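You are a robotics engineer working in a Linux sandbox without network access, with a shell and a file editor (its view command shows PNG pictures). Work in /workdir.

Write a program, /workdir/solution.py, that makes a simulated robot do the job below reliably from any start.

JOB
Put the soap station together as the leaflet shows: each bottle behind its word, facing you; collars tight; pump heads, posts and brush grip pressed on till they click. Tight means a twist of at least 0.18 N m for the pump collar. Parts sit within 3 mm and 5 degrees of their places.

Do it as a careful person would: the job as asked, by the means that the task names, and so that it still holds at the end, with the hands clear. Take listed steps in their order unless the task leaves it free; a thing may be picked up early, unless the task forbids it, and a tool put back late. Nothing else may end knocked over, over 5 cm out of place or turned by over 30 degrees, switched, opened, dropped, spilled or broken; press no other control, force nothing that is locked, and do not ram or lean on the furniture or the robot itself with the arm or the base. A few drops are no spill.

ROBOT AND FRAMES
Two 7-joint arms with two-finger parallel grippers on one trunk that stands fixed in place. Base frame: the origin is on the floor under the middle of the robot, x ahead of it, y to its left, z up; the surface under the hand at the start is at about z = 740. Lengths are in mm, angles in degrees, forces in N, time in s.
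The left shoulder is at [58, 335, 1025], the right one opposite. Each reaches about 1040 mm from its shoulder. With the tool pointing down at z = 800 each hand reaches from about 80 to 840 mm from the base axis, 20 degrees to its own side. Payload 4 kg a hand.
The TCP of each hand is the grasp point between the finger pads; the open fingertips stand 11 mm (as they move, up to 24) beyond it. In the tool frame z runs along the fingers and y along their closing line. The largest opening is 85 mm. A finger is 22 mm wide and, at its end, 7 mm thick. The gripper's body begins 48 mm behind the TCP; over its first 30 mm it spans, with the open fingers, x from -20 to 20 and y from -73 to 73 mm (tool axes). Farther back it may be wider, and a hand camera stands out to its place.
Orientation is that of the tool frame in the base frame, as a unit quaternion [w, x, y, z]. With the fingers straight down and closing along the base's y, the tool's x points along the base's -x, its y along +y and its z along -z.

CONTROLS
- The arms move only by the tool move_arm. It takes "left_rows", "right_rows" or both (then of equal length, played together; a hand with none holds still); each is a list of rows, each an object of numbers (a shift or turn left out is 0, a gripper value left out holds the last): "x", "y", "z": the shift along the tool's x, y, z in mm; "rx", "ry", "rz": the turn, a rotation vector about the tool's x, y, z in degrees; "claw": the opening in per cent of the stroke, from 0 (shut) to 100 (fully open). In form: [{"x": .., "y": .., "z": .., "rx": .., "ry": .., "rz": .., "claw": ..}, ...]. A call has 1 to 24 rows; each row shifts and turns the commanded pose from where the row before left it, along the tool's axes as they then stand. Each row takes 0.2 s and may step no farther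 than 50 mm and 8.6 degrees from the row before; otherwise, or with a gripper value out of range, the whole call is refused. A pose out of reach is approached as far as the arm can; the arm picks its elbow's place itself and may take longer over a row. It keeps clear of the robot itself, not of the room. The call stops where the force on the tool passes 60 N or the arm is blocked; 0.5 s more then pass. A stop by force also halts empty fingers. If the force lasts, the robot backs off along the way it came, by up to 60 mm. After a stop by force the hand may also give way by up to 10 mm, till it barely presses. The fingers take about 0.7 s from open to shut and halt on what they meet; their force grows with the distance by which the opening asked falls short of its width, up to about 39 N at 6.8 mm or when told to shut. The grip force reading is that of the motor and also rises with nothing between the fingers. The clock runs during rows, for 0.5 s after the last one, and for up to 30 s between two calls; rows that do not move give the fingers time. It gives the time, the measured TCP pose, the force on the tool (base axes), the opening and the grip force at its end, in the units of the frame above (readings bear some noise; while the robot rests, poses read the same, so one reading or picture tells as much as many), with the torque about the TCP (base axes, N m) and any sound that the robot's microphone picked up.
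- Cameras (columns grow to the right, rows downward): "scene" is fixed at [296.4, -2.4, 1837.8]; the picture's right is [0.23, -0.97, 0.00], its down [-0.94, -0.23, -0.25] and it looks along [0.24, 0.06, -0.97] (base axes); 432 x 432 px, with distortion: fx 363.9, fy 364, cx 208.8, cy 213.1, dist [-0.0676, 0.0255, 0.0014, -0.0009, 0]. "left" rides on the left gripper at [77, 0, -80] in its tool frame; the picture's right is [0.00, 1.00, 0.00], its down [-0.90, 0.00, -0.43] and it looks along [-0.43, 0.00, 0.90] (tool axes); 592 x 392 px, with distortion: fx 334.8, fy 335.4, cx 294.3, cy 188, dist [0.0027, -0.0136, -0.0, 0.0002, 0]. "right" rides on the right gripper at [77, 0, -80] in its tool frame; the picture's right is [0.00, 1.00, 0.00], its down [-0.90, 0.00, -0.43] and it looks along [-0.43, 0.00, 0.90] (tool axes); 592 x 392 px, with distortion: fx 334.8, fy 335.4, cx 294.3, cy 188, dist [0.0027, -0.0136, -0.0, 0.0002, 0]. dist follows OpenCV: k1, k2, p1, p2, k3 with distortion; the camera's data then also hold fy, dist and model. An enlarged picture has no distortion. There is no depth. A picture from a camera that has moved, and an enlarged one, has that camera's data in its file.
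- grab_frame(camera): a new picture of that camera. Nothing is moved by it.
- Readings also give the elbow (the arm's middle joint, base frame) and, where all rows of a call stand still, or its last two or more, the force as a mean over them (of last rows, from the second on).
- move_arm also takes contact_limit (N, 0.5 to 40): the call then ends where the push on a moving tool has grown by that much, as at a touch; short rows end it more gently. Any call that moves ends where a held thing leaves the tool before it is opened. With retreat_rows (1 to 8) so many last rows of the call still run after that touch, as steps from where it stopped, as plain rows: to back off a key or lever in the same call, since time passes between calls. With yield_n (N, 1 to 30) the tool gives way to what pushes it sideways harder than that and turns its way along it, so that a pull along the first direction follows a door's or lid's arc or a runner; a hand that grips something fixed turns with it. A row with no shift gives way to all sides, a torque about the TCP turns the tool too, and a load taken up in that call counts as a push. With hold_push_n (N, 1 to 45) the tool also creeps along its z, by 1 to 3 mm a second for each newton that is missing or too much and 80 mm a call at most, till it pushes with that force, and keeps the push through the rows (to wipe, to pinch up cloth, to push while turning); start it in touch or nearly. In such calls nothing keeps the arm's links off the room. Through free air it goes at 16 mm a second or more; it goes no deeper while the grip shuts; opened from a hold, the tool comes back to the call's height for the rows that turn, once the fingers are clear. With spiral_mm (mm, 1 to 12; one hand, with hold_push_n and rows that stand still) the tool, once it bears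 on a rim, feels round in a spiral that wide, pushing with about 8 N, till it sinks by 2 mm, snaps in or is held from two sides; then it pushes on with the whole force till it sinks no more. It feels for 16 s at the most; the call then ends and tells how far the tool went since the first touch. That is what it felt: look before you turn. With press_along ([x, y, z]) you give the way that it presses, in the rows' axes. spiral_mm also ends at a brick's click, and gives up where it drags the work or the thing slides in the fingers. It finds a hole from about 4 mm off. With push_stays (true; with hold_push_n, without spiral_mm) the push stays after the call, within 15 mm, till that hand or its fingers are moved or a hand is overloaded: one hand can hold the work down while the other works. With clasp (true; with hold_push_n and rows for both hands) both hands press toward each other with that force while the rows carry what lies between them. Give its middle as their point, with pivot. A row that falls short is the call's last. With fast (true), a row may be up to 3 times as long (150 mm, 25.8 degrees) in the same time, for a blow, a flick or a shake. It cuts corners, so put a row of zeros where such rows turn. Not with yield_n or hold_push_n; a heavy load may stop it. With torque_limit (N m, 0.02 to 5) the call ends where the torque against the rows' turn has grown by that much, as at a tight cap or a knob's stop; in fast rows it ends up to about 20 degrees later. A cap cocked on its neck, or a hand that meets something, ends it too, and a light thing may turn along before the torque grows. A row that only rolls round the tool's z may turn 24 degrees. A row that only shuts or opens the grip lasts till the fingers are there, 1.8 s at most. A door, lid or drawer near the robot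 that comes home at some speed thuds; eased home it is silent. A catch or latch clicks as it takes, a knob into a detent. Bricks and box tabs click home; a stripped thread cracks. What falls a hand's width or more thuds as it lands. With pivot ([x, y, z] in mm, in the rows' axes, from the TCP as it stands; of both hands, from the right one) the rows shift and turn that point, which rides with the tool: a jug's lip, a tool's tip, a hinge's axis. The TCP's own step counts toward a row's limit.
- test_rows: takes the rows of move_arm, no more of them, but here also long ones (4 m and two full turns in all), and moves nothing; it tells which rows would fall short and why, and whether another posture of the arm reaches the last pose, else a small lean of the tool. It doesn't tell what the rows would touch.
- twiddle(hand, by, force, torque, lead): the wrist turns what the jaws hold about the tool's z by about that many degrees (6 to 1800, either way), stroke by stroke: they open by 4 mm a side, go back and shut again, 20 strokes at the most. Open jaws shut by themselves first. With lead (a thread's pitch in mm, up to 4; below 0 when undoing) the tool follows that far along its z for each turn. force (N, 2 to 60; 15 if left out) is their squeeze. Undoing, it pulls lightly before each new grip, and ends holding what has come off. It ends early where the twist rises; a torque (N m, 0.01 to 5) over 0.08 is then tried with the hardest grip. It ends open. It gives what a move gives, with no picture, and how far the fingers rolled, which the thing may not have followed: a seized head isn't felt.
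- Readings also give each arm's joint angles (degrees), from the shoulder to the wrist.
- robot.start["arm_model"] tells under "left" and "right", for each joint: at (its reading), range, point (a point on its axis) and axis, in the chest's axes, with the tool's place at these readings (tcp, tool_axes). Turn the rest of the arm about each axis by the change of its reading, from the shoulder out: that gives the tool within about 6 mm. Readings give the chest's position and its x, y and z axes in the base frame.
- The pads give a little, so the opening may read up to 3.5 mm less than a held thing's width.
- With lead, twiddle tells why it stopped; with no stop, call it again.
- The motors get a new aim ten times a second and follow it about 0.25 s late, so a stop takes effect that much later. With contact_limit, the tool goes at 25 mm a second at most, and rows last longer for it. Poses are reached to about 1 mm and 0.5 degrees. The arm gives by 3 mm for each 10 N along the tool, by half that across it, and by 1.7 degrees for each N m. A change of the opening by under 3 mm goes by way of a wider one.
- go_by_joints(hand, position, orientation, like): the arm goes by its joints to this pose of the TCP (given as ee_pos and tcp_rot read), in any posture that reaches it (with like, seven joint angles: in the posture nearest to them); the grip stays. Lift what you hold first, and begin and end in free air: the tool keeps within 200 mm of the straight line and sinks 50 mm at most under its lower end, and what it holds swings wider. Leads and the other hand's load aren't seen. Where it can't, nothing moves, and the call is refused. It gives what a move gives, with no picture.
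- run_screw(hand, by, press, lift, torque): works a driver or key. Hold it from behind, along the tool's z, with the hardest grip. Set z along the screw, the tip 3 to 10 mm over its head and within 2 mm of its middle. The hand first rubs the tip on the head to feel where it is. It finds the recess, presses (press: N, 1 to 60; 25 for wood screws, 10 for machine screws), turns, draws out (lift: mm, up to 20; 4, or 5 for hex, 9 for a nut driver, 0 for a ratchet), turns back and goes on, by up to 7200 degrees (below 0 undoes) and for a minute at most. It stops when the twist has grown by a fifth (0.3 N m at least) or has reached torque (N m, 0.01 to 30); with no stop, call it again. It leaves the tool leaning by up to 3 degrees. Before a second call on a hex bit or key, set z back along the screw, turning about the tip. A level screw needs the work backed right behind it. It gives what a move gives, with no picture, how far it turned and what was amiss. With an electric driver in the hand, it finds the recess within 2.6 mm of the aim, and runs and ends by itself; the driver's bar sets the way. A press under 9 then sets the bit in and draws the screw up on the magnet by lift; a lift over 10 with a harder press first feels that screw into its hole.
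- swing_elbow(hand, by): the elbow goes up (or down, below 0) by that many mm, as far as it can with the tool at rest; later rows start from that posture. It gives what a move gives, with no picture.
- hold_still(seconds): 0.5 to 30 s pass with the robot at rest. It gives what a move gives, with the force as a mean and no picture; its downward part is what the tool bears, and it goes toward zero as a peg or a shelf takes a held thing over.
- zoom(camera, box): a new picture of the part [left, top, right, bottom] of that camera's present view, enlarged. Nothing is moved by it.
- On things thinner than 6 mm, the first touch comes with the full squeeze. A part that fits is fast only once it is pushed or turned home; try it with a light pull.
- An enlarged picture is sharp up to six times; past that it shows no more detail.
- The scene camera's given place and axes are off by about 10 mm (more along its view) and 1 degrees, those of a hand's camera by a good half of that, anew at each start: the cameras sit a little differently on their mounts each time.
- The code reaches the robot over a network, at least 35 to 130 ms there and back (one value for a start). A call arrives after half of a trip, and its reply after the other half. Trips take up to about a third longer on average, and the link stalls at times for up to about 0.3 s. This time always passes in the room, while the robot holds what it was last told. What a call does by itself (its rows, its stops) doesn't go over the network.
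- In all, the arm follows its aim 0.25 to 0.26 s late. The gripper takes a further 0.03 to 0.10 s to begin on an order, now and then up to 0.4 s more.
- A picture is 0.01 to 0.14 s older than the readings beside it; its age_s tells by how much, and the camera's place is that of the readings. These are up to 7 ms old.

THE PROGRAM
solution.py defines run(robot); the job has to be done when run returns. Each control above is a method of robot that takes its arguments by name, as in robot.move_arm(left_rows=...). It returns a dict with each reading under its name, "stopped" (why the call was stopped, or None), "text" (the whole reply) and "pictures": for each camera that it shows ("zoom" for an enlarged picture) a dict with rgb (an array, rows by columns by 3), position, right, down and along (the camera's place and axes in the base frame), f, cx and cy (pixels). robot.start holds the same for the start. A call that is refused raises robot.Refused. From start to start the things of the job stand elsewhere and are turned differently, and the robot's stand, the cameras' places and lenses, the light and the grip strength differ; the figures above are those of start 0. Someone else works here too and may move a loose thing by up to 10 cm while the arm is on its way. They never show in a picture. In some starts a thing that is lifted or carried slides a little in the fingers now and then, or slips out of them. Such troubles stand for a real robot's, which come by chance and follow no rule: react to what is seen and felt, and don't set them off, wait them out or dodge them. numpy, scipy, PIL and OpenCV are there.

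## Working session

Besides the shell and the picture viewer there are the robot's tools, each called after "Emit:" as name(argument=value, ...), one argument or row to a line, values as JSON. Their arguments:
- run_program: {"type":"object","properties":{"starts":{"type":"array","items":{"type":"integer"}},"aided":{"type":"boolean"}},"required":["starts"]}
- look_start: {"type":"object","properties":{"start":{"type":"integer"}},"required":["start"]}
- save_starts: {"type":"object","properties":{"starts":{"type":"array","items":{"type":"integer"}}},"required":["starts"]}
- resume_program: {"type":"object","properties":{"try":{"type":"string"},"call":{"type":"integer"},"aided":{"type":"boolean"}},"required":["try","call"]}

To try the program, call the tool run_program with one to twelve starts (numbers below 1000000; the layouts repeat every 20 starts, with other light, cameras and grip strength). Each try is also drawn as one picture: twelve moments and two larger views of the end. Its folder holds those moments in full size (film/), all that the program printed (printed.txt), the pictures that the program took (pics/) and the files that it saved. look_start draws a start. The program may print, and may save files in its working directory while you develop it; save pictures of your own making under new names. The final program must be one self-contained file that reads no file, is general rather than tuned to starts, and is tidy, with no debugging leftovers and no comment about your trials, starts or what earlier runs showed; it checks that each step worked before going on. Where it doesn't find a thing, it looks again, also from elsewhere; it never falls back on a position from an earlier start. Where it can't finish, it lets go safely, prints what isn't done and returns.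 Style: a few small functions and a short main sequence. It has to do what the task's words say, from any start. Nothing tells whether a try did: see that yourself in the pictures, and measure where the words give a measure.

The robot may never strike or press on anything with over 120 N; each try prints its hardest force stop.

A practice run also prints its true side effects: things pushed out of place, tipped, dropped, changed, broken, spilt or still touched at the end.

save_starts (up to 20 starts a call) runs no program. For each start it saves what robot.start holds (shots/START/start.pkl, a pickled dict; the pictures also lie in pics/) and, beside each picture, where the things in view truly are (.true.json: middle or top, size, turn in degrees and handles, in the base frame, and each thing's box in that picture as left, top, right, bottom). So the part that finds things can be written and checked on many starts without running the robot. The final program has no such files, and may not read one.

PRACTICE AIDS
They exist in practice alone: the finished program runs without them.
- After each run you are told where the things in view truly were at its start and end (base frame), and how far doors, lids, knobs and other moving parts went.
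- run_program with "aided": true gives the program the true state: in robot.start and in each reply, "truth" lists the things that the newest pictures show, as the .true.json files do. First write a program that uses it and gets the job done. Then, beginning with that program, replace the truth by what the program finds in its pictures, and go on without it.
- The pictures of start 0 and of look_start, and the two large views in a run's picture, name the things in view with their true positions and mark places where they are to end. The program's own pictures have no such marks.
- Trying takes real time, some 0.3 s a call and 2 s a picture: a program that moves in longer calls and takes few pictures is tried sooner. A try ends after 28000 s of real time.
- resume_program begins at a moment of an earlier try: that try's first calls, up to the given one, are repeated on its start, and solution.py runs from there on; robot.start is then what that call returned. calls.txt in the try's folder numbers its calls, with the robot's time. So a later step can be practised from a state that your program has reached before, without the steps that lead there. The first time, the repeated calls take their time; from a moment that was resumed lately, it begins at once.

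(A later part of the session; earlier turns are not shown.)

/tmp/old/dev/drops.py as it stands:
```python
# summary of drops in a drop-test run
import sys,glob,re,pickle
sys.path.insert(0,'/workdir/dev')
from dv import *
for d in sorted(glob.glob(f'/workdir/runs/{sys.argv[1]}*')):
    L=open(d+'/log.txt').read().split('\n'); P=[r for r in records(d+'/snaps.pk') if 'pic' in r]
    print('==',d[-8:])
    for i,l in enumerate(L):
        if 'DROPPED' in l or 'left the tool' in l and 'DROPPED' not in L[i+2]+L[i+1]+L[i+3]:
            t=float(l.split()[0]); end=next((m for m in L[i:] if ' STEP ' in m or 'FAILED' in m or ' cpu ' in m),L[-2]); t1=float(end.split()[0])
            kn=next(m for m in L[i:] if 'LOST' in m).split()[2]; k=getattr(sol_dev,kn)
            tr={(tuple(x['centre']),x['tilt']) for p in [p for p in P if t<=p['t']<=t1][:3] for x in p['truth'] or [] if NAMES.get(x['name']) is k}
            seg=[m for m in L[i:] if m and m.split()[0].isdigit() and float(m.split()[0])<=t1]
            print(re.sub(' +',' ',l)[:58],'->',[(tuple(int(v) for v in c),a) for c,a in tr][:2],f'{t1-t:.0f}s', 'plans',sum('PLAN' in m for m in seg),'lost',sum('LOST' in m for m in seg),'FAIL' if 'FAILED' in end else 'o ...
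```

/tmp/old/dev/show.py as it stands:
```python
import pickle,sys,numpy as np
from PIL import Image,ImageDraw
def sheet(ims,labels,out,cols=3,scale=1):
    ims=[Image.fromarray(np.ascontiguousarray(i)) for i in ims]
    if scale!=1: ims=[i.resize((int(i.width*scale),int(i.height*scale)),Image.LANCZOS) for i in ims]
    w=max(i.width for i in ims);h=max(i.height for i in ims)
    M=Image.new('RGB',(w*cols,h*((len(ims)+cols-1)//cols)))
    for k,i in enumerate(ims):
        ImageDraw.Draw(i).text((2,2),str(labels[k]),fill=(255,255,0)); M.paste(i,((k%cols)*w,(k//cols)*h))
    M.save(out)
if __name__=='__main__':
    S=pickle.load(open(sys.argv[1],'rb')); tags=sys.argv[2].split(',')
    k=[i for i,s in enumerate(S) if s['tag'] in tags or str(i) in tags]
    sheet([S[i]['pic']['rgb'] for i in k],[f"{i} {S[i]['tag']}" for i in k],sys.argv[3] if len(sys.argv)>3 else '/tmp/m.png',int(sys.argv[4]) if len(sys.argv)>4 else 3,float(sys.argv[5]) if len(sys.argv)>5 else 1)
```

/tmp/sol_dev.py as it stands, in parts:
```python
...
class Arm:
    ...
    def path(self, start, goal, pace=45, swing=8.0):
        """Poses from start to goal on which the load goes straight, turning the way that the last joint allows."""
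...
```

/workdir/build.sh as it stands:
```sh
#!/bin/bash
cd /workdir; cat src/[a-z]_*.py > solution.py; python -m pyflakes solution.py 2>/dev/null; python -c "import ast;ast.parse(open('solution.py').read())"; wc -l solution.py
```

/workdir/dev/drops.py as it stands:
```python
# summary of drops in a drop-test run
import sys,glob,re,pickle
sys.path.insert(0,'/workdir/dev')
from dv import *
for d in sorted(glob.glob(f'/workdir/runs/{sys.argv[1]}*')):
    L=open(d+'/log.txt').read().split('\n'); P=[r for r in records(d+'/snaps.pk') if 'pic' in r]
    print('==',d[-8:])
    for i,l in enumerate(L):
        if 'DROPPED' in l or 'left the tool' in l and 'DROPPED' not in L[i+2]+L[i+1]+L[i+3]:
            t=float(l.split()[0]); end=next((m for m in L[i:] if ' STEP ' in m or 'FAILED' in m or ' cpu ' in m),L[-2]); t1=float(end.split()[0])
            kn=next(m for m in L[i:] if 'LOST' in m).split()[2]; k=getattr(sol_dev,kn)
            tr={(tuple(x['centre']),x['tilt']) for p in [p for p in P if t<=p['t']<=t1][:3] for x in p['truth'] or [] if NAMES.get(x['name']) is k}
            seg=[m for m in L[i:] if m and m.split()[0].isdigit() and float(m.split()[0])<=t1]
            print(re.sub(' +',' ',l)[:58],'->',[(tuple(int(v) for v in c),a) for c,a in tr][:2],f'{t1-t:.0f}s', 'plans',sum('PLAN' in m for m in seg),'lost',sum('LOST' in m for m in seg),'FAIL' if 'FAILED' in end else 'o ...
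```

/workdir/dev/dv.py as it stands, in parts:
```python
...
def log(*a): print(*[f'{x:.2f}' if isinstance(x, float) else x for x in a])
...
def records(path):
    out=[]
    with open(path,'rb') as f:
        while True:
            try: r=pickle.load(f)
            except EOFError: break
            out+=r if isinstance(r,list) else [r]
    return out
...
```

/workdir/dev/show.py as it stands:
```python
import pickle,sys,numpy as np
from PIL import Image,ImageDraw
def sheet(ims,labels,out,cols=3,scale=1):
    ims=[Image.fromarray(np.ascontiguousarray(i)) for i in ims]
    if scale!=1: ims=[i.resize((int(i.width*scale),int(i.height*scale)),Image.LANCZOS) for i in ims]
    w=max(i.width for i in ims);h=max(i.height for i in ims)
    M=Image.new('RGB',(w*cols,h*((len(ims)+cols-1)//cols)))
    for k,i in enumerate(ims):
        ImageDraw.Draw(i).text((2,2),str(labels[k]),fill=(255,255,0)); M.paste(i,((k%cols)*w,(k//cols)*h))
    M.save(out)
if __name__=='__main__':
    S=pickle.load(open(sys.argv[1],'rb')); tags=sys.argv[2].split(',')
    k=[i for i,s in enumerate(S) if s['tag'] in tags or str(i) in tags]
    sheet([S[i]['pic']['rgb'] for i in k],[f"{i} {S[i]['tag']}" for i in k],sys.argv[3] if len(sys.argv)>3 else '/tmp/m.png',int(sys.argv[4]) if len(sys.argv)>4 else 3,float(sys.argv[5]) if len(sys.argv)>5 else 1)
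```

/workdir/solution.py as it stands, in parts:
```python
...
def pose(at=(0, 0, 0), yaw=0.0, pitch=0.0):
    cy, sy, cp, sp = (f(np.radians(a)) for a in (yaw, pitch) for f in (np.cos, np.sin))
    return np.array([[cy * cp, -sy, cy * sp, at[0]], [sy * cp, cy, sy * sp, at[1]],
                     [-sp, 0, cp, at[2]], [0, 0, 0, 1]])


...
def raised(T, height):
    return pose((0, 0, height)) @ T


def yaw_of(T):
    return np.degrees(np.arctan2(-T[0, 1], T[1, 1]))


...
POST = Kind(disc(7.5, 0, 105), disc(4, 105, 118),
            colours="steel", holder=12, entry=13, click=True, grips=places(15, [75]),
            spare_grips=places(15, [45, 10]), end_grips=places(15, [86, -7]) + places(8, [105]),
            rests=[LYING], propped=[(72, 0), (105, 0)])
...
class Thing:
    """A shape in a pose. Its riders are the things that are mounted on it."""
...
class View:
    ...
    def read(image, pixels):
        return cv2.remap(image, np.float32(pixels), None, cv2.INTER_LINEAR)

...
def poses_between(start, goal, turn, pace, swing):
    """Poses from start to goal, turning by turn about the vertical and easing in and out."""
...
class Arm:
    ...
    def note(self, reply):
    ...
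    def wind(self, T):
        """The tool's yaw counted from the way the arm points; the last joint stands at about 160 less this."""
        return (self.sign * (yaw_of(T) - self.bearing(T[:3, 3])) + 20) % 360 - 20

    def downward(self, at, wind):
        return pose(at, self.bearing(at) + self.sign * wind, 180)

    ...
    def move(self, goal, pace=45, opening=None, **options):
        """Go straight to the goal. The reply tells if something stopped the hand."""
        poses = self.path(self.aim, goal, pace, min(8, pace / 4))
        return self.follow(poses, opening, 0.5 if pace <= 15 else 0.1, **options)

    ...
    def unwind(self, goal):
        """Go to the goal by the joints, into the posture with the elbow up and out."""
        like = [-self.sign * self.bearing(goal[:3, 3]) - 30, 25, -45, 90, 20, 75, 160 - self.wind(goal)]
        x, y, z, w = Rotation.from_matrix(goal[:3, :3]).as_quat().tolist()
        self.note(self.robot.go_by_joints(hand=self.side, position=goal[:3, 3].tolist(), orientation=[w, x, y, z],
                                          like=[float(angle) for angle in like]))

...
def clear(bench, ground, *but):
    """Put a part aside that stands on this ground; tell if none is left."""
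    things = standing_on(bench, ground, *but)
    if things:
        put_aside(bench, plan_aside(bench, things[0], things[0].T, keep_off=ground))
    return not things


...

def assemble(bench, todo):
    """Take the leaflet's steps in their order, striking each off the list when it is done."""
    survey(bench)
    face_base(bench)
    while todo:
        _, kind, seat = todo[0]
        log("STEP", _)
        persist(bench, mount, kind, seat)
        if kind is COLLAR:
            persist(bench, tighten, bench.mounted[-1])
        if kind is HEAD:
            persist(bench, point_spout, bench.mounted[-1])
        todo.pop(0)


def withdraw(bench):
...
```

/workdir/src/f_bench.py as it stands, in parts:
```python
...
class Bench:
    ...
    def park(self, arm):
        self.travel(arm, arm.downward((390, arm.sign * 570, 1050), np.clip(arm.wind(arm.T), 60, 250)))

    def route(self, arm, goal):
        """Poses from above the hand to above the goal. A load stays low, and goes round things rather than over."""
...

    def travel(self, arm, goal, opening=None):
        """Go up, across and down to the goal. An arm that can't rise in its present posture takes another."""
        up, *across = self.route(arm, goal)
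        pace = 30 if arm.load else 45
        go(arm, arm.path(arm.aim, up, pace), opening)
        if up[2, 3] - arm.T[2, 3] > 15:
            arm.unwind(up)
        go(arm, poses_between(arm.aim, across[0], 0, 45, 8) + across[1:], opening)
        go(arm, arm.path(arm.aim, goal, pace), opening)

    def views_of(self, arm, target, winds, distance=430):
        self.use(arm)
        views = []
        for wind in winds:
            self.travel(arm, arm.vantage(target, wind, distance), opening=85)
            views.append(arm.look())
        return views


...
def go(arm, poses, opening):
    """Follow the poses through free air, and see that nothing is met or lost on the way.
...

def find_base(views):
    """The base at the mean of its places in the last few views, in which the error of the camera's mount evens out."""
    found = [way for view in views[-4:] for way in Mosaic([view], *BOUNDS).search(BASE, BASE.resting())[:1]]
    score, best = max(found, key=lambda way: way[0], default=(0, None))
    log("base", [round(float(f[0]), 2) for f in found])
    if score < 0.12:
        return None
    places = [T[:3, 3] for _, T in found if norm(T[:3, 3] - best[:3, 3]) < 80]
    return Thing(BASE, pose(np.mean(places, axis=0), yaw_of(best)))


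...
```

Emit:
run_program(
  starts=[661,665,667,670,671,672,674,677],
  aided=true,
)

```text
start 661: the program ran to its end; ended at 1493 s after 844 calls; force stops 0; side effects: none; picture: runs/040_start661/film.png
truly, at the start (base frame, mm): soap station base middle [554.0, 12.0, 764.0], turned -93.0 degrees; white soap bottle middle [353.0, 459.0, 795.0], turned -76.0 degrees; pump insert middle [563.0, 367.0, 810.0], turned 90.0 degrees; teal soap bottle middle [452.0, 297.0, 795.0], turned 45.0 degrees; pump insert middle [563.0, 307.0, 810.0], turned 90.0 degrees; sponge divider middle [510.0, -196.0, 783.0], turned -99.0 degrees; sponge grate middle [463.0, -458.0, 754.0], turned -154.0 degrees; brush head middle [322.0, 6.0, 762.0], turned 82.0 degrees; cloth rail middle [384.0, -98.0, 746.0], turned 161.0 degrees; pump collar middle [691.0, 216.0, 749.0], turned 149.0 degrees; pump head middle [439.0, 97.0, 749.0], turned 133.0 degrees; rail post middle [500.0, -255.0, 811.0], turned 81.0 degrees; pump collar middle [325.0, 322.0, 749.0], turned -130.0 degrees; pump head middle [443.0, 177.0, 749.0], turned 10.0 degrees; rail post middle [491.0, -308.0, 811.0], turned 81.0 degrees; brush grip middle [583.0, -388.0, 756.0], turned 50.0 degrees
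truly, at the end (base frame, mm): soap station base middle [554.0, 12.0, 764.0], turned -93.0 degrees; white soap bottle middle [539.0, -40.0, 807.0], turned -92.0 degrees; teal soap bottle middle [537.0, -105.0, 807.0], turned -93.0 degrees; sponge divider middle [545.0, 73.0, 783.0], turned -92.0 degrees; sponge grate middle [543.0, 28.0, 766.0], turned -93.0 degrees; brush head middle [546.0, 116.0, 774.0], turned 115.0 degrees; cloth rail middle [609.0, 77.0, 885.0], turned 88.0 degrees; pump collar middle [539.0, -40.0, 864.0], turned 118.0 degrees; pump head middle [524.0, -39.0, 894.0], turned -93.0 degrees; rail post middle [606.0, 8.0, 833.0], turned 107.0 degrees; pump collar middle [537.0, -105.0, 864.0], turned -180.0 degrees; pump head middle [523.0, -104.0, 894.0], turned -93.0 degrees; rail post middle [613.0, 147.0, 833.0], turned 88.0 degrees; brush grip middle [546.0, 116.0, 802.0], turned -150.0 degrees; pizza box lid flap middle [455.0, -703.0, 741.0], turned to 0.0 degrees (shut 90.0, open 0.0); pump holder middle [563.0, 337.0, 788.0], turned -90.0 degrees
truly, parts that move: pizza box lid flap turns from 90 (shut) to 0 (open) degrees: 0 at the start, 0 to 0 on the way, 0 at the end

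start 665: the program ran to its end; ended at 1212 s after 662 calls; force stops 0; side effects: none; picture: runs/040_start665/film.png
truly, at the start (base frame, mm): soap station base middle [598.0, -48.0, 764.0], turned -93.0 degrees; white soap bottle middle [386.0, 325.0, 795.0], turned -65.0 degrees; pump insert middle [596.0, 238.0, 810.0], turned 109.0 degrees; teal soap bottle middle [437.0, 224.0, 795.0], turned 82.0 degrees; pump insert middle [615.0, 181.0, 810.0], turned 109.0 degrees; sponge divider middle [604.0, -249.0, 783.0], turned -89.0 degrees; sponge grate middle [379.0, -463.0, 754.0], turned -42.0 degrees; brush head middle [500.0, -455.0, 762.0], turned 99.0 degrees; cloth rail middle [422.0, -272.0, 746.0], turned 167.0 degrees; pump collar middle [646.0, 348.0, 749.0], turned -152.0 degrees; pump head middle [357.0, 64.0, 749.0], turned 174.0 degrees; rail post middle [604.0, -309.0, 811.0], turned 91.0 degrees; pump collar middle [482.0, 90.0, 749.0], turned -73.0 degrees; pump head middle [344.0, 199.0, 749.0], turned 90.0 degrees; rail post middle [605.0, -362.0, 811.0], turned 91.0 degrees; brush grip middle [468.0, -131.0, 756.0], turned 172.0 degrees
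truly, at the end (base frame, mm): soap station base middle [598.0, -48.0, 764.0], turned -93.0 degrees; white soap bottle middle [581.0, -99.0, 807.0], turned -94.0 degrees; teal soap bottle middle [578.0, -165.0, 807.0], turned -93.0 degrees; sponge divider middle [589.0, 13.0, 783.0], turned -93.0 degrees; sponge grate middle [584.0, -29.0, 766.0], turned -94.0 degrees; brush head middle [592.0, 59.0, 774.0], turned 166.0 degrees; cloth rail middle [654.0, 18.0, 885.0], turned -93.0 degrees; pump collar middle [581.0, -99.0, 864.0], turned 174.0 degrees; pump head middle [566.0, -98.0, 894.0], turned -94.0 degrees; rail post middle [649.0, -53.0, 833.0], turned 117.0 degrees; pump collar middle [578.0, -165.0, 864.0], turned -106.0 degrees; pump head middle [564.0, -164.0, 894.0], turned -93.0 degrees; rail post middle [658.0, 87.0, 833.0], turned 92.0 degrees; brush grip middle [592.0, 59.0, 802.0], turned -159.0 degrees
truly, parts that move: pizza box lid flap turns from 90 (shut) to 0 (open) degrees: 0 at the start, 0 to 0 on the way, 0 at the end; pizza box lid turns from 90 (shut) to 0 (open) degrees: 0 at the start, 0 to 0 on the way, 0 at the end

start 667: the program ran to its end; ended at 1543 s after 822 calls; force stops 0; side effects: none; picture: runs/040_start667/film.png
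truly, at the start (base frame, mm): soap station base middle [613.0, 0.0, 764.0], turned -92.0 degrees; white soap bottle middle [474.0, 321.0, 795.0], turned 24.0 degrees; pump insert middle [607.0, 276.0, 810.0], turned 85.0 degrees; teal soap bottle middle [459.0, 181.0, 795.0], turned 37.0 degrees; pump insert middle [602.0, 217.0, 810.0], turned 85.0 degrees; sponge divider middle [630.0, -293.0, 783.0], turned -97.0 degrees; sponge grate middle [484.0, -427.0, 754.0], turned 165.0 degrees; brush head middle [418.0, -276.0, 762.0], turned -80.0 degrees; cloth rail middle [394.0, -136.0, 746.0], turned 123.0 degrees; pump collar middle [433.0, 85.0, 749.0], turned -167.0 degrees; pump head middle [394.0, 289.0, 749.0], turned 118.0 degrees; rail post middle [623.0, -352.0, 811.0], turned 83.0 degrees; pump collar middle [491.0, -241.0, 749.0], turned 13.0 degrees; pump head middle [341.0, 123.0, 749.0], turned -12.0 degrees; rail post middle [616.0, -405.0, 811.0], turned 83.0 degrees; brush grip middle [352.0, -400.0, 756.0], turned 67.0 degrees
truly, at the end (base frame, mm): soap station base middle [626.0, 1.0, 764.0], turned -92.0 degrees; white soap bottle middle [610.0, -51.0, 807.0], turned -92.0 degrees; teal soap bottle middle [608.0, -116.0, 807.0], turned -92.0 degrees; sponge divider middle [615.0, 62.0, 783.0], turned -92.0 degrees; sponge grate middle [614.0, 17.0, 766.0], turned 87.0 degrees; brush head middle [617.0, 107.0, 774.0], turned -21.0 degrees; cloth rail middle [468.0, 125.0, 749.0], turned 163.0 degrees; pump collar middle [608.0, -116.0, 864.0], turned 166.0 degrees; pump head middle [597.0, -50.0, 894.0], turned -92.0 degrees; rail post middle [683.0, 136.0, 833.0], turned 130.0 degrees; pump collar middle [610.0, -51.0, 864.0], turned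 22.0 degrees; pump head middle [594.0, -116.0, 894.0], turned -92.0 degrees; rail post middle [677.0, -4.0, 833.0], turned -102.0 degrees; brush grip middle [617.0, 107.0, 802.0], turned 34.0 degrees; pizza box lid flap middle [505.0, -753.0, 741.0], turned to 0.0 degrees (shut 90.0, open 0.0); pizza box left lid wing middle [399.0, -861.0, 741.0], turned to 0.0 degrees (shut 90.0, open 0.0)
truly, parts that move: pizza box lid flap turns from 90 (shut) to 0 (open) degrees: 0 at the start, 0 to 0 on the way, 0 at the end; pizza box left lid wing turns from 90 (shut) to 0 (open) degrees: 0 at the start, 0 to 0 on the way, 0 at the end
FAILED cloth rail it didn't work in several tries

start 670: the program ran to its end; ended at 645 s after 342 calls; force stops 0; side effects: none; picture: runs/040_start670/film.png
truly, at the start (base frame, mm): soap station base middle [531.0, 14.0, 764.0], turned -86.0 degrees; white soap bottle middle [440.0, 348.0, 795.0], turned 42.0 degrees; pump insert middle [555.0, 330.0, 810.0], turned 90.0 degrees; teal soap bottle middle [377.0, 224.0, 795.0], turned -138.0 degrees; pump insert middle [555.0, 270.0, 810.0], turned 90.0 degrees; sponge divider middle [554.0, -198.0, 783.0], turned -95.0 degrees; sponge grate middle [381.0, -445.0, 754.0], turned 71.0 degrees; brush head middle [644.0, -417.0, 762.0], turned 89.0 degrees; cloth rail middle [392.0, -280.0, 746.0], turned 39.0 degrees; pump collar middle [740.0, 323.0, 749.0], turned 134.0 degrees; pump head middle [399.0, 71.0, 749.0], turned 112.0 degrees; rail post middle [549.0, -258.0, 811.0], turned 85.0 degrees; pump collar middle [413.0, -61.0, 749.0], turned 145.0 degrees; pump head middle [289.0, 85.0, 749.0], turned -58.0 degrees; rail post middle [544.0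, -311.0, 811.0], turned 85.0 degrees; brush grip middle [378.0, -151.0, 756.0], turned -3.0 degrees
truly, at the end (base frame, mm): soap station base middle [531.0, 14.0, 764.0], turned -86.0 degrees; white soap bottle middle [349.0, -10.0, 795.0], turned -90.0 degrees; pump insert middle [555.0, 330.0, 810.0], turned 90.0 degrees; teal soap bottle middle [377.0, 224.0, 795.0], turned -138.0 degrees; pump insert middle [555.0, 270.0, 810.0], turned 90.0 degrees; sponge divider middle [514.0, 72.0, 783.0], turned -87.0 degrees; sponge grate middle [519.0, 28.0, 766.0], turned 94.0 degrees; brush head middle [512.0, 117.0, 774.0], turned 143.0 degrees; cloth rail middle [392.0, -280.0, 746.0], turned 39.0 degrees; pump collar middle [740.0, 323.0, 749.0], turned 134.0 degrees; rail post middle [549.0, -258.0, 811.0], turned 85.0 degrees; pump collar middle [413.0, -61.0, 749.0], turned 145.0 degrees; pump head middle [289.0, 85.0, 749.0], turned -58.0 degrees; rail post middle [544.0, -311.0, 811.0], turned 85.0 degrees; brush grip middle [512.0, 117.0, 802.0], turned -111.0 degrees; pizza box lid flap middle [455.0, -703.0, 741.0], turned to 0.0 degrees (shut 90.0, open 0.0)
truly, parts that move: pizza box lid flap turns from 90 (shut) to 0 (open) degrees: 0 at the start, 0 to 0 on the way, 0 at the end
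Not done: sponge grate, sponge divider, brush head, brush grip, HANDS bottle, DISHES bottle, DISHES insert, HANDS insert, DISHES collar, HANDS collar, DISHES pump head, HANDS pump head, left post, right post, cloth rail (it found no way there; nothing moved).

start 671: the program ran to its end; ended at 2001 s after 975 calls; force stops 0; side effects: sc grip on the floor; picture: runs/040_start671/film.png
truly, at the start (base frame, mm): soap station base middle [503.0, 67.0, 764.0], turned -87.0 degrees; white soap bottle middle [379.0, 400.0, 795.0], turned -104.0 degrees; pump insert middle [559.0, 348.0, 810.0], turned 90.0 degrees; teal soap bottle middle [468.0, 273.0, 795.0], turned -89.0 degrees; pump insert middle [559.0, 288.0, 810.0], turned 90.0 degrees; sponge divider middle [602.0, -185.0, 783.0], turned -88.0 degrees; sponge grate middle [424.0, -263.0, 754.0], turned -55.0 degrees; brush head middle [384.0, -370.0, 762.0], turned -2.0 degrees; cloth rail middle [328.0, 10.0, 746.0], turned -59.0 degrees; pump collar middle [358.0, 521.0, 749.0], turned 90.0 degrees; pump head middle [365.0, 264.0, 749.0], turned 156.0 degrees; rail post middle [604.0, -245.0, 811.0], turned 92.0 degrees; pump collar middle [341.0, 129.0, 749.0], turned 37.0 degrees; pump head middle [265.0, -172.0, 749.0], turned 7.0 degrees; rail post middle [606.0, -298.0, 811.0], turned 92.0 degrees; brush grip middle [311.0, -290.0, 756.0], turned 117.0 degrees
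truly, at the end (base frame, mm): 
FAILED brush grip I lost sight of a part
FAILED HANDS collar it didn't work in several tries

start 672: the program ran to its end; ended at 1163 s after 649 calls; force stops 0; side effects: none; picture: runs/040_start672/film.png
truly, at the start (base frame, mm): soap station base middle [548.0, -39.0, 764.0], turned -94.0 degrees; white soap bottle middle [363.0, 202.0, 795.0], turned -74.0 degrees; pump insert middle [587.0, 258.0, 810.0], turned 74.0 degrees; teal soap bottle middle [467.0, 221.0, 795.0], turned 74.0 degrees; pump insert middle [571.0, 200.0, 810.0], turned 74.0 degrees; sponge divider middle [507.0, -299.0, 783.0], turned -86.0 degrees; sponge grate middle [470.0, -582.0, 754.0], turned -49.0 degrees; brush head middle [353.0, -427.0, 762.0], turned 154.0 degrees; cloth rail middle [417.0, -60.0, 746.0], turned -80.0 degrees; pump collar middle [485.0, 295.0, 749.0], turned 105.0 degrees; pump head middle [338.0, -329.0, 749.0], turned -40.0 degrees; rail post middle [511.0, -359.0, 811.0], turned 94.0 degrees; pump collar middle [349.0, -124.0, 749.0], turned -159.0 degrees; pump head middle [285.0, -17.0, 749.0], turned 48.0 degrees; rail post middle [515.0, -412.0, 811.0], turned 94.0 degrees; brush grip middle [702.0, -367.0, 756.0], turned 167.0 degrees
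truly, at the end (base frame, mm): soap station base middle [548.0, -39.0, 764.0], turned -94.0 degrees; white soap bottle middle [532.0, -91.0, 807.0], turned -94.0 degrees; pump insert middle [533.0, -91.0, 836.0], turned 43.0 degrees; teal soap bottle middle [528.0, -157.0, 807.0], turned -94.0 degrees; pump insert middle [529.0, -156.0, 836.0], turned 37.0 degrees; sponge divider middle [539.0, 21.0, 783.0], turned 86.0 degrees; sponge grate middle [536.0, -23.0, 766.0], turned -94.0 degrees; brush head middle [544.0, 66.0, 774.0], turned -170.0 degrees; cloth rail middle [541.0, 19.0, 820.0], turned -89.0 degrees; pump collar middle [532.0, -91.0, 864.0], turned 71.0 degrees; pump head middle [519.0, -89.0, 894.0], turned -95.0 degrees; rail post middle [609.0, 95.0, 833.0], turned 160.0 degrees; pump collar middle [528.0, -157.0, 864.0], turned 179.0 degrees; pump head middle [514.0, -156.0, 894.0], turned -94.0 degrees; rail post middle [600.0, -45.0, 833.0], turned 140.0 degrees; brush grip middle [544.0, 66.0, 802.0], turned -145.0 degrees
FAILED cloth rail I lost sight of a part

start 674: the program ran to its end; ended at 1373 s after 774 calls; force stops 0; side effects: none; picture: runs/040_start674/film.png
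truly, at the start (base frame, mm): soap station base middle [535.0, 113.0, 764.0], turned -89.0 degrees; white soap bottle middle [269.0, 498.0, 795.0], turned -104.0 degrees; pump insert middle [491.0, 435.0, 810.0], turned 117.0 degrees; teal soap bottle middle [254.0, 409.0, 795.0], turned 146.0 degrees; pump insert middle [518.0, 382.0, 810.0], turned 117.0 degrees; sponge divider middle [519.0, -102.0, 783.0], turned -93.0 degrees; sponge grate middle [513.0, -348.0, 754.0], turned 104.0 degrees; brush head middle [348.0, -107.0, 762.0], turned 9.0 degrees; cloth rail middle [278.0, -152.0, 746.0], turned 85.0 degrees; pump collar middle [419.0, 134.0, 749.0], turned 157.0 degrees; pump head middle [399.0, 335.0, 749.0], turned 21.0 degrees; rail post middle [516.0, -162.0, 811.0], turned 87.0 degrees; pump collar middle [292.0, 85.0, 749.0], turned -84.0 degrees; pump head middle [352.0, 192.0, 749.0], turned 168.0 degrees; rail post middle [513.0, -215.0, 811.0], turned 87.0 degrees; brush grip middle [344.0, -207.0, 756.0], turned -83.0 degrees
truly, at the end (base frame, mm): soap station base middle [535.0, 113.0, 764.0], turned -89.0 degrees; white soap bottle middle [522.0, 61.0, 807.0], turned -89.0 degrees; teal soap bottle middle [524.0, -4.0, 807.0], turned -90.0 degrees; sponge divider middle [521.0, 173.0, 783.0], turned -90.0 degrees; sponge grate middle [522.0, 129.0, 766.0], turned 91.0 degrees; brush head middle [521.0, 220.0, 774.0], turned 44.0 degrees; cloth rail middle [586.0, 182.0, 885.0], turned 91.0 degrees; pump collar middle [524.0, -4.0, 864.0], turned 126.0 degrees; pump head middle [507.0, 61.0, 894.0], turned -89.0 degrees; rail post middle [587.0, 112.0, 833.0], turned 66.0 degrees; pump collar middle [522.0, 61.0, 864.0], turned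 -91.0 degrees; pump head middle [508.0, -4.0, 894.0], turned -89.0 degrees; rail post middle [586.0, 252.0, 833.0], turned 135.0 degrees; brush grip middle [521.0, 220.0, 802.0], turned -60.0 degrees; pizza box lid flap middle [405.0, -603.0, 741.0], turned to 0.0 degrees (shut 90.0, open 0.0); pump holder middle [505.0, 408.0, 788.0], turned -63.0 degrees
truly, parts that move: pizza box lid flap turns from 90 (shut) to 0 (open) degrees: 0 at the start, 0 to 0 on the way, 0 at the end

start 677: the program ran to its end; ended at 1380 s after 802 calls; force stops 0; side effects: none; picture: runs/040_start677/film.png
truly, at the start (base frame, mm): soap station base middle [658.0, 68.0, 764.0], turned -86.0 degrees; white soap bottle middle [470.0, 413.0, 795.0], turned 3.0 degrees; pump insert middle [661.0, 424.0, 810.0], turned 100.0 degrees; teal soap bottle middle [548.0, 300.0, 795.0], turned -149.0 degrees; pump insert middle [671.0, 365.0, 810.0], turned 100.0 degrees; sponge divider middle [648.0, -150.0, 783.0], turned -93.0 degrees; sponge grate middle [618.0, -417.0, 754.0], turned -119.0 degrees; brush head middle [540.0, -286.0, 762.0], turned 172.0 degrees; cloth rail middle [435.0, -20.0, 746.0], turned 44.0 degrees; pump collar middle [410.0, 290.0, 749.0], turned 163.0 degrees; pump head middle [507.0, 137.0, 749.0], turned 35.0 degrees; rail post middle [645.0, -210.0, 811.0], turned 87.0 degrees; pump collar middle [520.0, 211.0, 749.0], turned 143.0 degrees; pump head middle [422.0, 132.0, 749.0], turned -64.0 degrees; rail post middle [642.0, -263.0, 811.0], turned 87.0 degrees; brush grip middle [414.0, -226.0, 756.0], turned -46.0 degrees
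truly, at the end (base frame, mm): soap station base middle [684.0, 123.0, 764.0], turned -87.0 degrees; white soap bottle middle [674.0, 71.0, 807.0], turned -86.0 degrees; teal soap bottle middle [678.0, 6.0, 807.0], turned -87.0 degrees; sponge divider middle [668.0, 182.0, 783.0], turned -87.0 degrees; sponge grate middle [670.0, 139.0, 766.0], turned -87.0 degrees; brush head middle [665.0, 228.0, 774.0], turned 117.0 degrees; cloth rail middle [733.0, 195.0, 885.0], turned 93.0 degrees; pump collar middle [678.0, 6.0, 864.0], turned 135.0 degrees; pump head middle [664.0, 5.0, 894.0], turned -86.0 degrees; rail post middle [729.0, 264.0, 833.0], turned 121.0 degrees; pump collar middle [674.0, 71.0, 864.0], turned 117.0 degrees; pump head middle [659.0, 70.0, 894.0], turned -87.0 degrees; rail post middle [736.0, 124.0, 833.0], turned 119.0 degrees; brush grip middle [665.0, 228.0, 802.0], turned -148.0 degrees; pizza box lid flap middle [555.0, -653.0, 741.0], turned to 0.0 degrees (shut 90.0, open 0.0); pizza box left lid wing middle [449.0, -761.0, 741.0], turned to 0.0 degrees (shut 90.0, open 0.0)
truly, parts that move: pizza box lid flap turns from 90 (shut) to 0 (open) degrees: 0 at the start, 0 to 0 on the way, 0 at the end; pizza box left lid wing turns from 90 (shut) to 0 (open) degrees: 0 at the start, 0 to 0 on the way, 0 at the end
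```

```bash
cd /workdir; python dev/drops.py 040 > /tmp/d40.txt; grep -c DROPPED /tmp/d40.txt; grep -E "FAIL|==" /tmp/d40.txt | cut -c1-150; grep -h PUSH runs/040*/log.txt | cut -c1-110; echo; tail -32 runs/040_start670/log.txt | grep -vE "again|picture|   move" | cut -c1-170 | head -24
```

```text
52
== start661
== start665
== start667
1160 DROPPED RAIL [616.3 72.7 880.6] 0.84 -> [((461, 100, 749), 90)] 377s plans 11 lost 12 FAIL
== start670
== start671
 809 DROPPED GRIP [452.9 150.9 837.5] 0.95 -> [((860, 448, 16), 180)] 25s plans 1 lost 1 FAIL
== start672
1132 DROPPED RAIL [558.9 33.5 910. ] 0.86 -> [((541, 19, 820), 6)] 22s plans 0 lost 1 FAIL
== start674
== start677
 249 PUSH DIVIDER right -27.98 [ 559.3 -230.5  801.1] [ 480.3 -217.6  801.1] 0
 295 PUSH DIVIDER right -30.59 [ 505.7 -217.2  785.3] [ 425.7 -216.4  785.3] 25
 342 PUSH DIVIDER right -8.40 [ 438.6 -158.1  771.8] [ 417.8 -235.3  771.8] 25
 255 PUSH DIVIDER right -27.15 [ 660.1 -208.3  798. ] [ 580.2 -211.2  798. ] 0
 299 PUSH DIVIDER right -26.88 [ 585.4 -214.6  784.5] [ 506.2 -226.4  784.5] 25
 987 PUSH POST right -10.92 [ 442.4 -152.7  766.5] [ 376.6 -107.3  766.5] 0
1179 PUSH RAIL right -5.58 [448.6 118.6 805.3] [502.6 133.4 805.3] 0

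    ~~~~~~~~~~~^^^^^^^^^^^^^^
    views += bench.views_of(bench.nearest_arm(thing), at, winds, distance)
             ~~~~~~~~~~~~~~^^^^^^^^^^^^^^^^^^^^^^^^^^^^^^^^^^^^^^^^^^^^^^^
  File "solution.py", line 876, in views_of
    self.travel(arm, arm.vantage(target, wind, distance), opening=85)
    ~~~~~~~~~~~^^^^^^^^^^^^^^^^^^^^^^^^^^^^^^^^^^^^^^^^^^^^^^^^^^^^^^
  File "solution.py", line 1706, in _drop_travel
    _travel(self, arm, goal, opening)
    ~~~~~~~^^^^^^^^^^^^^^^^^^^^^^^^^^
  File "solution.py", line 868, in travel
    arm.unwind(up)
    ~~~~~~~~~~^^^^
  File "solution.py", line 779, in unwind
    self.note(self.robot.go_by_joints(hand=self.side, position=goal[:3, 3].tolist(), orientation=[w, x, y, z],
              ~~~~~~~~~~~~~~~~~~~~~~~^^^^^^^^^^^^^^^^^^^^^^^^^^^^^^^^^^^^^^^^^^^^^^^^^^^^^^^^^^^^^^^^^^^^^^^^^
                                      like=[float(angle) for angle in like]))
                                      ^^^^^^^^^^^^^^^^^^^^^^^^^^^^^^^^^^^^^^
  File "solution.py", line 1680, in f
    r = getattr(s.r, n)(**kw)
           ~~~~~~~~~~~~^^
```

```bash
cd /workdir; grep -B22 Traceback runs/040_start670/log.txt | grep -vE "picture" | cut -c1-260; echo; grep -E "STEP HANDS collar" -A2000 runs/040_start671/log.txt | grep -E "STEP|PLAN|LOST|FAILED|DROPP|refit|seated|touch|off its" | cut -c1-140 | head -36
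```

```text
 622    move [ 526.2 -100.   808.1] err [ 0.1 -0.2  1.3 -0.  -0.1  0.1]
 623     r [526.  -99.3 807.5] F [-0.8  0.2 -0.4] w 51.80 j [-29  65 -57  99  14  32  78] 
 624     r [ 525.7 -100.1  842.4] F [-0.2  0.4 -0.4] w 51.80 j [-30  61 -59  99  12  35  76] 
 624    move [525.8 -99.7 842.5] err [-0.3 -0.1 -0.1 -0.  -0.1  0. ]
 629     r [349.7   0.9 841.6] F [ 0.1  0.  -1.2] w 51.80 j [ 63  71  -3  51  27 114  22] 
 629    move [350.    1.4 841.5] err [-0.4 -0.3  0.3 -0.2 -0.1  0.2]
 629 FIT hand WHITE 0.86 [350.7 -11.6 841.5] yaw -90.0 tilt 0.6 | off [0.7 0.4 1.5] true yaw -90.00 tilt 1
 629    held 0.84 0.86
 630     r [349.6   0.6 839.2] F [-0.1  0.1 -1. ] w 51.80 j [ 63  71  -3  51  26 114  22] 
 630    move [350.    1.4 839.5] err [-0.2 -0.4  0.8 -0.2  0.   0.2]
 630     r [350.    1.2 839.2] F [-0.4  0.1 -0.1] w 51.80 j [ 63  71  -3  51  26 114  22] 
 630    move [350.    1.4 839.5] err [ 0.1 -0.   0.3 -0.   0.   0.1]
 636     r [349.8   1.  796.9] F [-0.3 -0.4  0.2] w 51.80 j [ 63  76  -3  49  26 111  21] ["stopped in row 24 (right hand): the force on the tool changed by as much as was asked; the commanded pose now lies on the row's line, as far along as the tool got"]
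 636    move [350.    1.4 790.7] err [-5.6 -0.2 -2.8 -0.   0.   0.1]
 636    touch 0 [-0.1 -0.4  1.5]
 637     r [349.9   0.9 796.7] F [-0.2  0.3 -0.9] w 61.90 j [ 63  76  -3  49  26 111  21] 
 639     r [350.4   0.9 881.9] F [0.2 0.  0.3] w 61.90 j [ 63  68  -3  51  27 117  24] 
 639    move [349.8   1.  882.5] err [ 0.5  0.6  0.4  0.   0.2 -0.3]
 641     r [351.3   0.8 945.6] F [-0.1 -0.5 -0.9] w 85.10 j [ 79  67  44  51   2 118  50] ['right hand out of reach, approached as far as the arm can: row 3 (row 3: joint 6 at its end (1 is at the shoulder); short by 22.0 mm and 0.0 degrees)']
 641    move [349.9   1.  966.6] err [18.   1.4 10.6  0.   0.2 -0.3]
 641 Traceback (most recent call last):

1454 STEP HANDS collar
1454 PLAN COLLAR left 1.52 tilts 7 15 winds 215.96 133.56 to [390.   16.8 772.4] 90.00
1462 FIT refit COLLAR 0.18 [550.7  29.9 794.5] yaw -176.5 tilt 98.0 | off [ 52.7  82.9 -69.5] true yaw 23.00 tilt 0
1462 LOST COLLAR
1490 PLAN COLLAR left 3.51 tilts 13 20 winds 216.28 134.09 to [384.3  16.5 772. ] 90.00
1526 FIT refit COLLAR 0.20 [538.2  26.1 789.7] yaw -172.0 tilt 77.3 | off [ 40.2  79.1 -74.3] true yaw 23.00 tilt 0
1526 LOST COLLAR
1542 PLAN COLLAR left 3.45 tilts 21 0 winds 38.66 74.95 to [384.4   6.7 773. ] 90.00
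1556 FIT refit COLLAR 0.32 [536.   23.9 791.4] yaw -174.3 tilt 82.4
1563 LOST COLLAR
1575 PLAN COLLAR left 3.84 tilts 21 0 winds 218.93 133.59 to [390.   16.5 773. ] 90.00
1584 FIT refit COLLAR 0.28 [537.8  22.9 791.4] yaw -173.3 tilt 82.4
1584 LOST COLLAR
1601 PLAN COLLAR left 3.84 tilts 21 0 winds 219.07 133.59 to [390.   16.5 773. ] 90.00
1611 FIT refit COLLAR 0.25 [537.2  24.9 791.4] yaw -175.5 tilt 82.4 | off [ 39.2  77.9 -72.6] true yaw 23.00 tilt 0
1611 LOST COLLAR
1628 PLAN COLLAR left 3.84 tilts 21 0 winds 218.90 133.59 to [390.   16.5 773. ] 90.00
1637 FIT refit COLLAR 0.21 [537.3  25.5 791.4] yaw -173.8 tilt 82.4
1637 LOST COLLAR
1654 PLAN COLLAR left 3.84 tilts 21 0 winds 219.16 133.59 to [390.   16.5 773. ] 90.00
1663 FIT refit COLLAR 0.23 [537.6  24.8 791.4] yaw -173.4 tilt 82.4 | off [ 39.6  77.8 -72.6] true yaw 23.00 tilt 0
1663 LOST COLLAR
1680 PLAN COLLAR left 3.84 tilts 21 0 winds 219.17 133.59 to [390.   16.5 773. ] 90.00
1690 FIT refit COLLAR 0.22 [537.1  24.5 791.4] yaw -173.3 tilt 82.4
1690 LOST COLLAR
1707 PLAN COLLAR left 3.84 tilts 21 0 winds 219.21 133.59 to [390.   16.5 773. ] 90.00
1717 FIT refit COLLAR 0.23 [537.5  24.8 791.4] yaw -173.4 tilt 82.4 | off [ 39.5  77.8 -72.6] true yaw 23.00 tilt 0
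1717 LOST COLLAR
1734 PLAN COLLAR left 3.84 tilts 21 0 winds 219.14 133.59 to [390.   16.5 773. ] 90.00
1743 FIT refit COLLAR 0.24 [537.2  24.1 791.4] yaw -172.7 tilt 82.4 | off [ 39.2  77.1 -72.6] true yaw 23.00 tilt 0
1743 LOST COLLAR
1760 PLAN COLLAR left 3.84 tilts 21 0 winds 219.04 133.59 to [390.   16.5 773. ] 90.00
1770 FIT refit COLLAR 0.25 [537.2  24.4 791.4] yaw -173.1 tilt 82.4 | off [ 39.2  77.4 -72.6] true yaw 23.00 tilt 0
1770 LOST COLLAR
1787 PLAN COLLAR left 3.84 tilts 21 0 winds 219.29 133.59 to [390.   16.5 773. ] 90.00
1797 FIT refit COLLAR 0.26 [537.2  25.4 791.4] yaw -174.0 tilt 82.4 | off [ 39.2  78.4 -72.6] true yaw 23.00 tilt 0
```

```bash
cd /workdir && awk '$1>=1160 && $1<1270' runs/040_start667/log.txt | grep -E "PLAN|LOST|PUSH|refit|again.* 0\.[6-9][0-9] \[" | cut -c1-150 | head -24; echo; awk '$1>=1132' runs/040_start672/log.txt | grep -E "again" | sort -k7 -r | cut -c1-150 | head -4;  grep -h "DIVIDER" runs/040_start66[15]/log.txt runs/040_start67*/log.txt | grep -E -A1 "PUSH" | grep again | cut -c1-160
```

```text
1160 LOST RAIL
1186 FIT again 0.31 0.12 RAIL 0.61 [476.5  93.5 749.9] yaw 163.1 tilt 7.6 | off [15.5 -6.5  0.9] true yaw 163.00 tilt 90
1186 FIT again 0.24 0.12 RAIL 0.67 [460.9  97.9 751.2] yaw 163.3 tilt 6.7 | off [-0.1 -2.1  2.2] true yaw 163.00 tilt 90
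1186 FIT again 0.24 0.12 RAIL 0.66 [460.9  98.  751.2] yaw 163.2 tilt 7.3 | off [-0.1 -2.   2.2] true yaw 163.00 tilt 90
1186 FIT again 0.24 0.12 RAIL 0.67 [460.8  98.  751.2] yaw 163.2 tilt 7.0 | off [-0.2 -2.   2.2] true yaw 163.00 tilt 90
1186 FIT again 0.24 0.12 RAIL 0.67 [460.8  98.  751.2] yaw 163.2 tilt 6.5 | off [-0.2 -2.   2.2] true yaw 163.00 tilt 90
1186 FIT again 0.24 0.12 RAIL 0.65 [460.8  98.1 751.2] yaw 163.2 tilt 7.7 | off [-0.2 -1.9  2.2] true yaw 163.00 tilt 90
1186 FIT again 0.19 0.12 RAIL 0.63 [479.7  92.3 751.2] yaw 163.3 tilt 7.4 | off [18.7 -7.7  2.2] true yaw 163.00 tilt 90
1186 PLAN RAIL left 0.80 tilts 19 15 winds 192.89 110.49 to [680.5  71.8 907.5] 0.00
1215 FIT refit RAIL 0.49 [462.3  96.3 746.7] yaw 163.0 tilt 3.7 | off [ 1.3 -3.7 -2.3] true yaw 163.00 tilt 90
1222 LOST RAIL
1237 FIT again 0.41 0.06 RAIL 0.72 [461.   99.9 751.4] yaw 162.8 tilt 0.0 | off [1.  2.9 2.4] true yaw 163.00 tilt 90
1237 FIT again 0.29 0.06 RAIL 0.69 [478.   94.6 751.4] yaw 162.7 tilt 0.0 | off [18.  -2.4  2.4] true yaw 163.00 tilt 90
1237 FIT again 0.23 0.06 RAIL 0.60 [460.1  98.5 759.2] yaw 162.8 tilt 0.0 | off [ 0.1  1.5 10.2] true yaw 163.00 tilt 90
1237 FIT again 0.18 0.06 RAIL 0.69 [477.8  94.7 751.5] yaw 162.7 tilt 0.0 | off [17.8 -2.3  2.5] true yaw 163.00 tilt 90
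1237 PLAN RAIL left 0.80 tilts 0 0 winds 193.24 110.86 to [680.3  67.2 905.4] 0.00
1244 FIT refit RAIL 0.41 [461.5  99.4 751.4] yaw 162.7 tilt 0.0 | off [1.5 2.4 2.4] true yaw 163.00 tilt 90
1250 LOST RAIL
1264 FIT again 0.42 0.06 RAIL 0.72 [461.5 103.  751.5] yaw 163.0 tilt 0.0 | off [1.5 3.  2.5] true yaw 163.00 tilt 90
1264 FIT again 0.29 0.06 RAIL 0.67 [479.3  97.6 751.4] yaw 162.9 tilt 0.0 | off [19.3 -2.4  2.4] true yaw 163.00 tilt 90
1264 FIT again 0.23 0.06 RAIL 0.60 [460.5 101.6 759.3] yaw 163.0 tilt 0.0 | off [ 0.5  1.6 10.3] true yaw 163.00 tilt 90
1264 FIT again 0.18 0.06 RAIL 0.64 [478.6  97.9 751.8] yaw 163.1 tilt 0.0 | off [18.6 -2.1  2.8] true yaw 163.00 tilt 90
1264 PLAN RAIL left 1.53 tilts 30 30 winds 193.40 110.14 to [680.7  76.1 908.2] 0.00

1144 FIT again 0.60 0.06 RAIL 0.28 [559.1  33.2 914.1] yaw 87.3 tilt 0.3 | off [18.1 14.2 94.1] true yaw -89.00 tilt 6
1154 FIT again 0.60 0.06 RAIL 0.27 [559.1  33.2 913.9] yaw 87.4 tilt 0.3 | off [18.1 14.2 93.9] true yaw -89.00 tilt 6
1144 FIT again 0.60 0 RAIL 0.23 [559.1  33.4 916. ] yaw 87.1 tilt 0.3 | off [18.1 14.4 96. ] true yaw -89.00 tilt 6
1154 FIT again 0.60 0 RAIL 0.22 [558.9  33.7 916. ] yaw 87.3 tilt 0.3 | off [17.9 14.7 96. ] true yaw -89.00 tilt 6
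 295 FIT again 0.60 0 DIVIDER 0.34 [ 499.2 -221.3  775.4] yaw 79.6 tilt 111.3 | off [60.2 -5.3 17.4] true yaw 14.00 tilt 90
 342 FIT again 0.60 0 DIVIDER 0.38 [ 440.2 -214.6  757.1] yaw 104.3 tilt 91.1 | off [19.2  3.4  7.1] true yaw -9.00 tilt 87
 383 FIT again 0.60 0 DIVIDER 0.10 [ 421.6 -218.5  749.6] yaw -78.1 tilt 85.8 | off [25.6 42.5  6.6] true yaw -162.00 tilt 90
 299 FIT again 0.60 0 DIVIDER 0.40 [ 602.2 -211.5  778.2] yaw -88.0 tilt 78.5 | off [73.2 10.5 21.2] true yaw 23.00 tilt 90
 340 FIT again 0.60 0 DIVIDER 0.43 [ 527.3 -219.4  756.3] yaw 110.4 tilt 90.7 | off [18.3  6.6  6.3] true yaw 2.00 tilt 88
```

```bash
cd /workdir && grep -A12 start671 /tmp/d40.txt | grep -E "COLLAR" | cut -c1-170; grep -E "STEP DISHES collar" -A700 runs/040_start671/log.txt | awk '$1<1454' | grep -E "STEP|PLAN|LOST|FAILED|DROPP|refit|again.*COLLAR 0\.[5-9]" | cut -c1-140 | head -24; python - <<'E'
import sys; sys.path.insert(0,'/workdir/dev')
from dv import *
P=[r for r in records('/workdir/runs/040_start671/snaps.pk') if 'pic' in r and r['t']>1330]
import collections
print(collections.Counter((tuple(x['centre']),x['tilt']) for p in P for x in p['truth'] or [] if x['name']=='pump collar').most_common(6))
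E
```

```text
1325 DROPPED COLLAR [454.6 -41.7 921.1] 0.87 -> [((132, 102, 55), 180), ((358, 521, 749), 0)] 129s plans 2 lost 1 ok
1304 STEP DISHES collar
1304 PLAN COLLAR right 0.20 tilts 0 0 winds 138.92 140.04 to [495.  -51.  879.2] 0.00
1312 FIT refit COLLAR 0.83 [341.2 126.7 749. ] yaw -0.0 tilt 0.0 | off [ 0.2 -2.3  0. ] true yaw 37.00 tilt 0
1325 DROPPED COLLAR [454.6 -41.7 921.1] 0.87
1325 LOST COLLAR
1343 FIT again 0.17 0.06 COLLAR 0.57 [551.5  29.3 794.5] yaw -176.2 tilt 98.0 | off [ 193.5 -491.7   45.5] true yaw 90.00 tilt 0
1380 PLAN COLLAR left 0.36 tilts 0 0 winds 148.10 154.43 to [495.  -51.  879.2] 0.00
1385 FIT refit COLLAR 0.88 [356.3 520.5 749. ] yaw 0.0 tilt 0.0 | off [-1.7 -0.5  0. ] true yaw 90.00 tilt 0
1402 FIT refit TEAL 0.79 [495.  -50.8 807. ] yaw -86.5 tilt 0.0 | off [-1.   0.2  0. ] true yaw -86.00 tilt 0
[(((132.0, 102.0, 55.0), 180), 57), (((498.0, -53.0, 864.0), 0), 51), (((358.0, 521.0, 749.0), 0), 5), (((496.0, -52.0, 932.0), 0), 1)]
```

```bash
cd /workdir && python - <<'E'
import sys; sys.path.insert(0,'dev')
p='src/f_bench.py'; s=open(p).read()
old=s[s.index('    def travel('):s.index('    def views_of(')]
new='''    def travel(self, arm, goal, opening=None):
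        """Go up, across and down to the goal."""
        up, *across = self.route(arm, goal)
        pace = 30 if arm.load else 45
        go(arm, arm.path(arm.aim, up, pace), opening)
        if up[2, 3] - arm.T[2, 3] > 15:
            rise_otherwise(arm, up)
            across = self.route(arm, goal)[1:]
        go(arm, poses_between(arm.aim, across[0], 0, 45, 8) + across[1:], opening)
        go(arm, arm.path(arm.aim, goal, pace), opening)

'''
s=s.replace(old,new)
s=s.replace('''def find_base(views):''','''def rise_otherwise(arm, up):
    """Get an arm up that can't rise as it is: straighten an empty hand, and if need be take another posture."""
    if not arm.load:
        up = pose(up[:3, 3], yaw_of(up), 180)
        go(arm, arm.path(arm.aim, up), None)
    if up[2, 3] - arm.T[2, 3] > 15:
        arm.unwind(up)


def find_base(views):''')
open(p,'w').write(s)
from dv import *
T=[r for r in records('runs/040_start670/snaps.pk') if 'pic' in r][-1]['T']
open('dev/xrise.py','w').write(f'''

def assemble(bench, todo):
    left, arm = bench.arms
    bench.park(left)
    T = raised(np.array({T.round(5).tolist()}), 41)
    x, y, z, w = Rotation.from_matrix(T[:3, :3]).as_quat().tolist()
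    arm.unwind(arm.downward((380, -50, 1000), arm.wind(T)))
    arm.note(arm.robot.go_by_joints(hand='right', position=raised(T, 20)[:3, 3].tolist(), orientation=[w, x, y, z], like=[63., 68., -3., 51., 27., 117., 24.]))
    arm.move(T, 20); log('START TEST')
    bench.fixed = [Thing(POST, pose((549, -258, 752)))]
    bench.active = arm
    bench.views_of(arm, np.array((350., -10, 740)), (40, 155, 270), 330)
    todo.clear()
''')
E
./build.sh; cat dev/xrise.py >> solution.py; grep -c "go_by_joints" runs/03[2-8]*/calls.txt | grep -v ":2$"
```

```text
1696 solution.py
runs/032_start433/calls.txt:3
runs/038_start627/calls.txt:3
```

Emit:
run_program(
  starts=[670],
  aided=true,
)

```text
start 670: the program ran to its end; ended at 34 s after 13 calls; force stops 0; side effects: none; picture: runs/041_start670/film.png
truly, at the start (base frame, mm): soap station base middle [531.0, 14.0, 764.0], turned -86.0 degrees; white soap bottle middle [440.0, 348.0, 795.0], turned 42.0 degrees; pump insert middle [555.0, 330.0, 810.0], turned 90.0 degrees; teal soap bottle middle [377.0, 224.0, 795.0], turned -138.0 degrees; pump insert middle [555.0, 270.0, 810.0], turned 90.0 degrees; sponge divider middle [554.0, -198.0, 783.0], turned -95.0 degrees; sponge grate middle [381.0, -445.0, 754.0], turned 71.0 degrees; brush head middle [644.0, -417.0, 762.0], turned 89.0 degrees; cloth rail middle [392.0, -280.0, 746.0], turned 39.0 degrees; pump collar middle [740.0, 323.0, 749.0], turned 134.0 degrees; pump head middle [399.0, 71.0, 749.0], turned 112.0 degrees; rail post middle [549.0, -258.0, 811.0], turned 85.0 degrees; pump collar middle [413.0, -61.0, 749.0], turned 145.0 degrees; pump head middle [289.0, 85.0, 749.0], turned -58.0 degrees; rail post middle [544.0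, -311.0, 811.0], turned 85.0 degrees; brush grip middle [378.0, -151.0, 756.0], turned -3.0 degrees
truly, at the end (base frame, mm): soap station base middle [531.0, 14.0, 764.0], turned -86.0 degrees; white soap bottle middle [440.0, 348.0, 795.0], turned 42.0 degrees; pump insert middle [555.0, 330.0, 810.0], turned 90.0 degrees; teal soap bottle middle [377.0, 224.0, 795.0], turned -138.0 degrees; pump insert middle [555.0, 270.0, 810.0], turned 90.0 degrees; sponge divider middle [554.0, -198.0, 783.0], turned -95.0 degrees; sponge grate middle [381.0, -445.0, 754.0], turned 71.0 degrees; brush head middle [644.0, -417.0, 762.0], turned 89.0 degrees; cloth rail middle [392.0, -280.0, 746.0], turned 39.0 degrees; pump collar middle [740.0, 323.0, 749.0], turned 134.0 degrees; pump head middle [399.0, 71.0, 749.0], turned 112.0 degrees; rail post middle [549.0, -258.0, 811.0], turned 85.0 degrees; pump collar middle [413.0, -61.0, 749.0], turned 145.0 degrees; pump head middle [289.0, 85.0, 749.0], turned -58.0 degrees; rail post middle [544.0, -311.0, 811.0], turned 85.0 degrees; brush grip middle [378.0, -151.0, 756.0], turned -3.0 degrees
```

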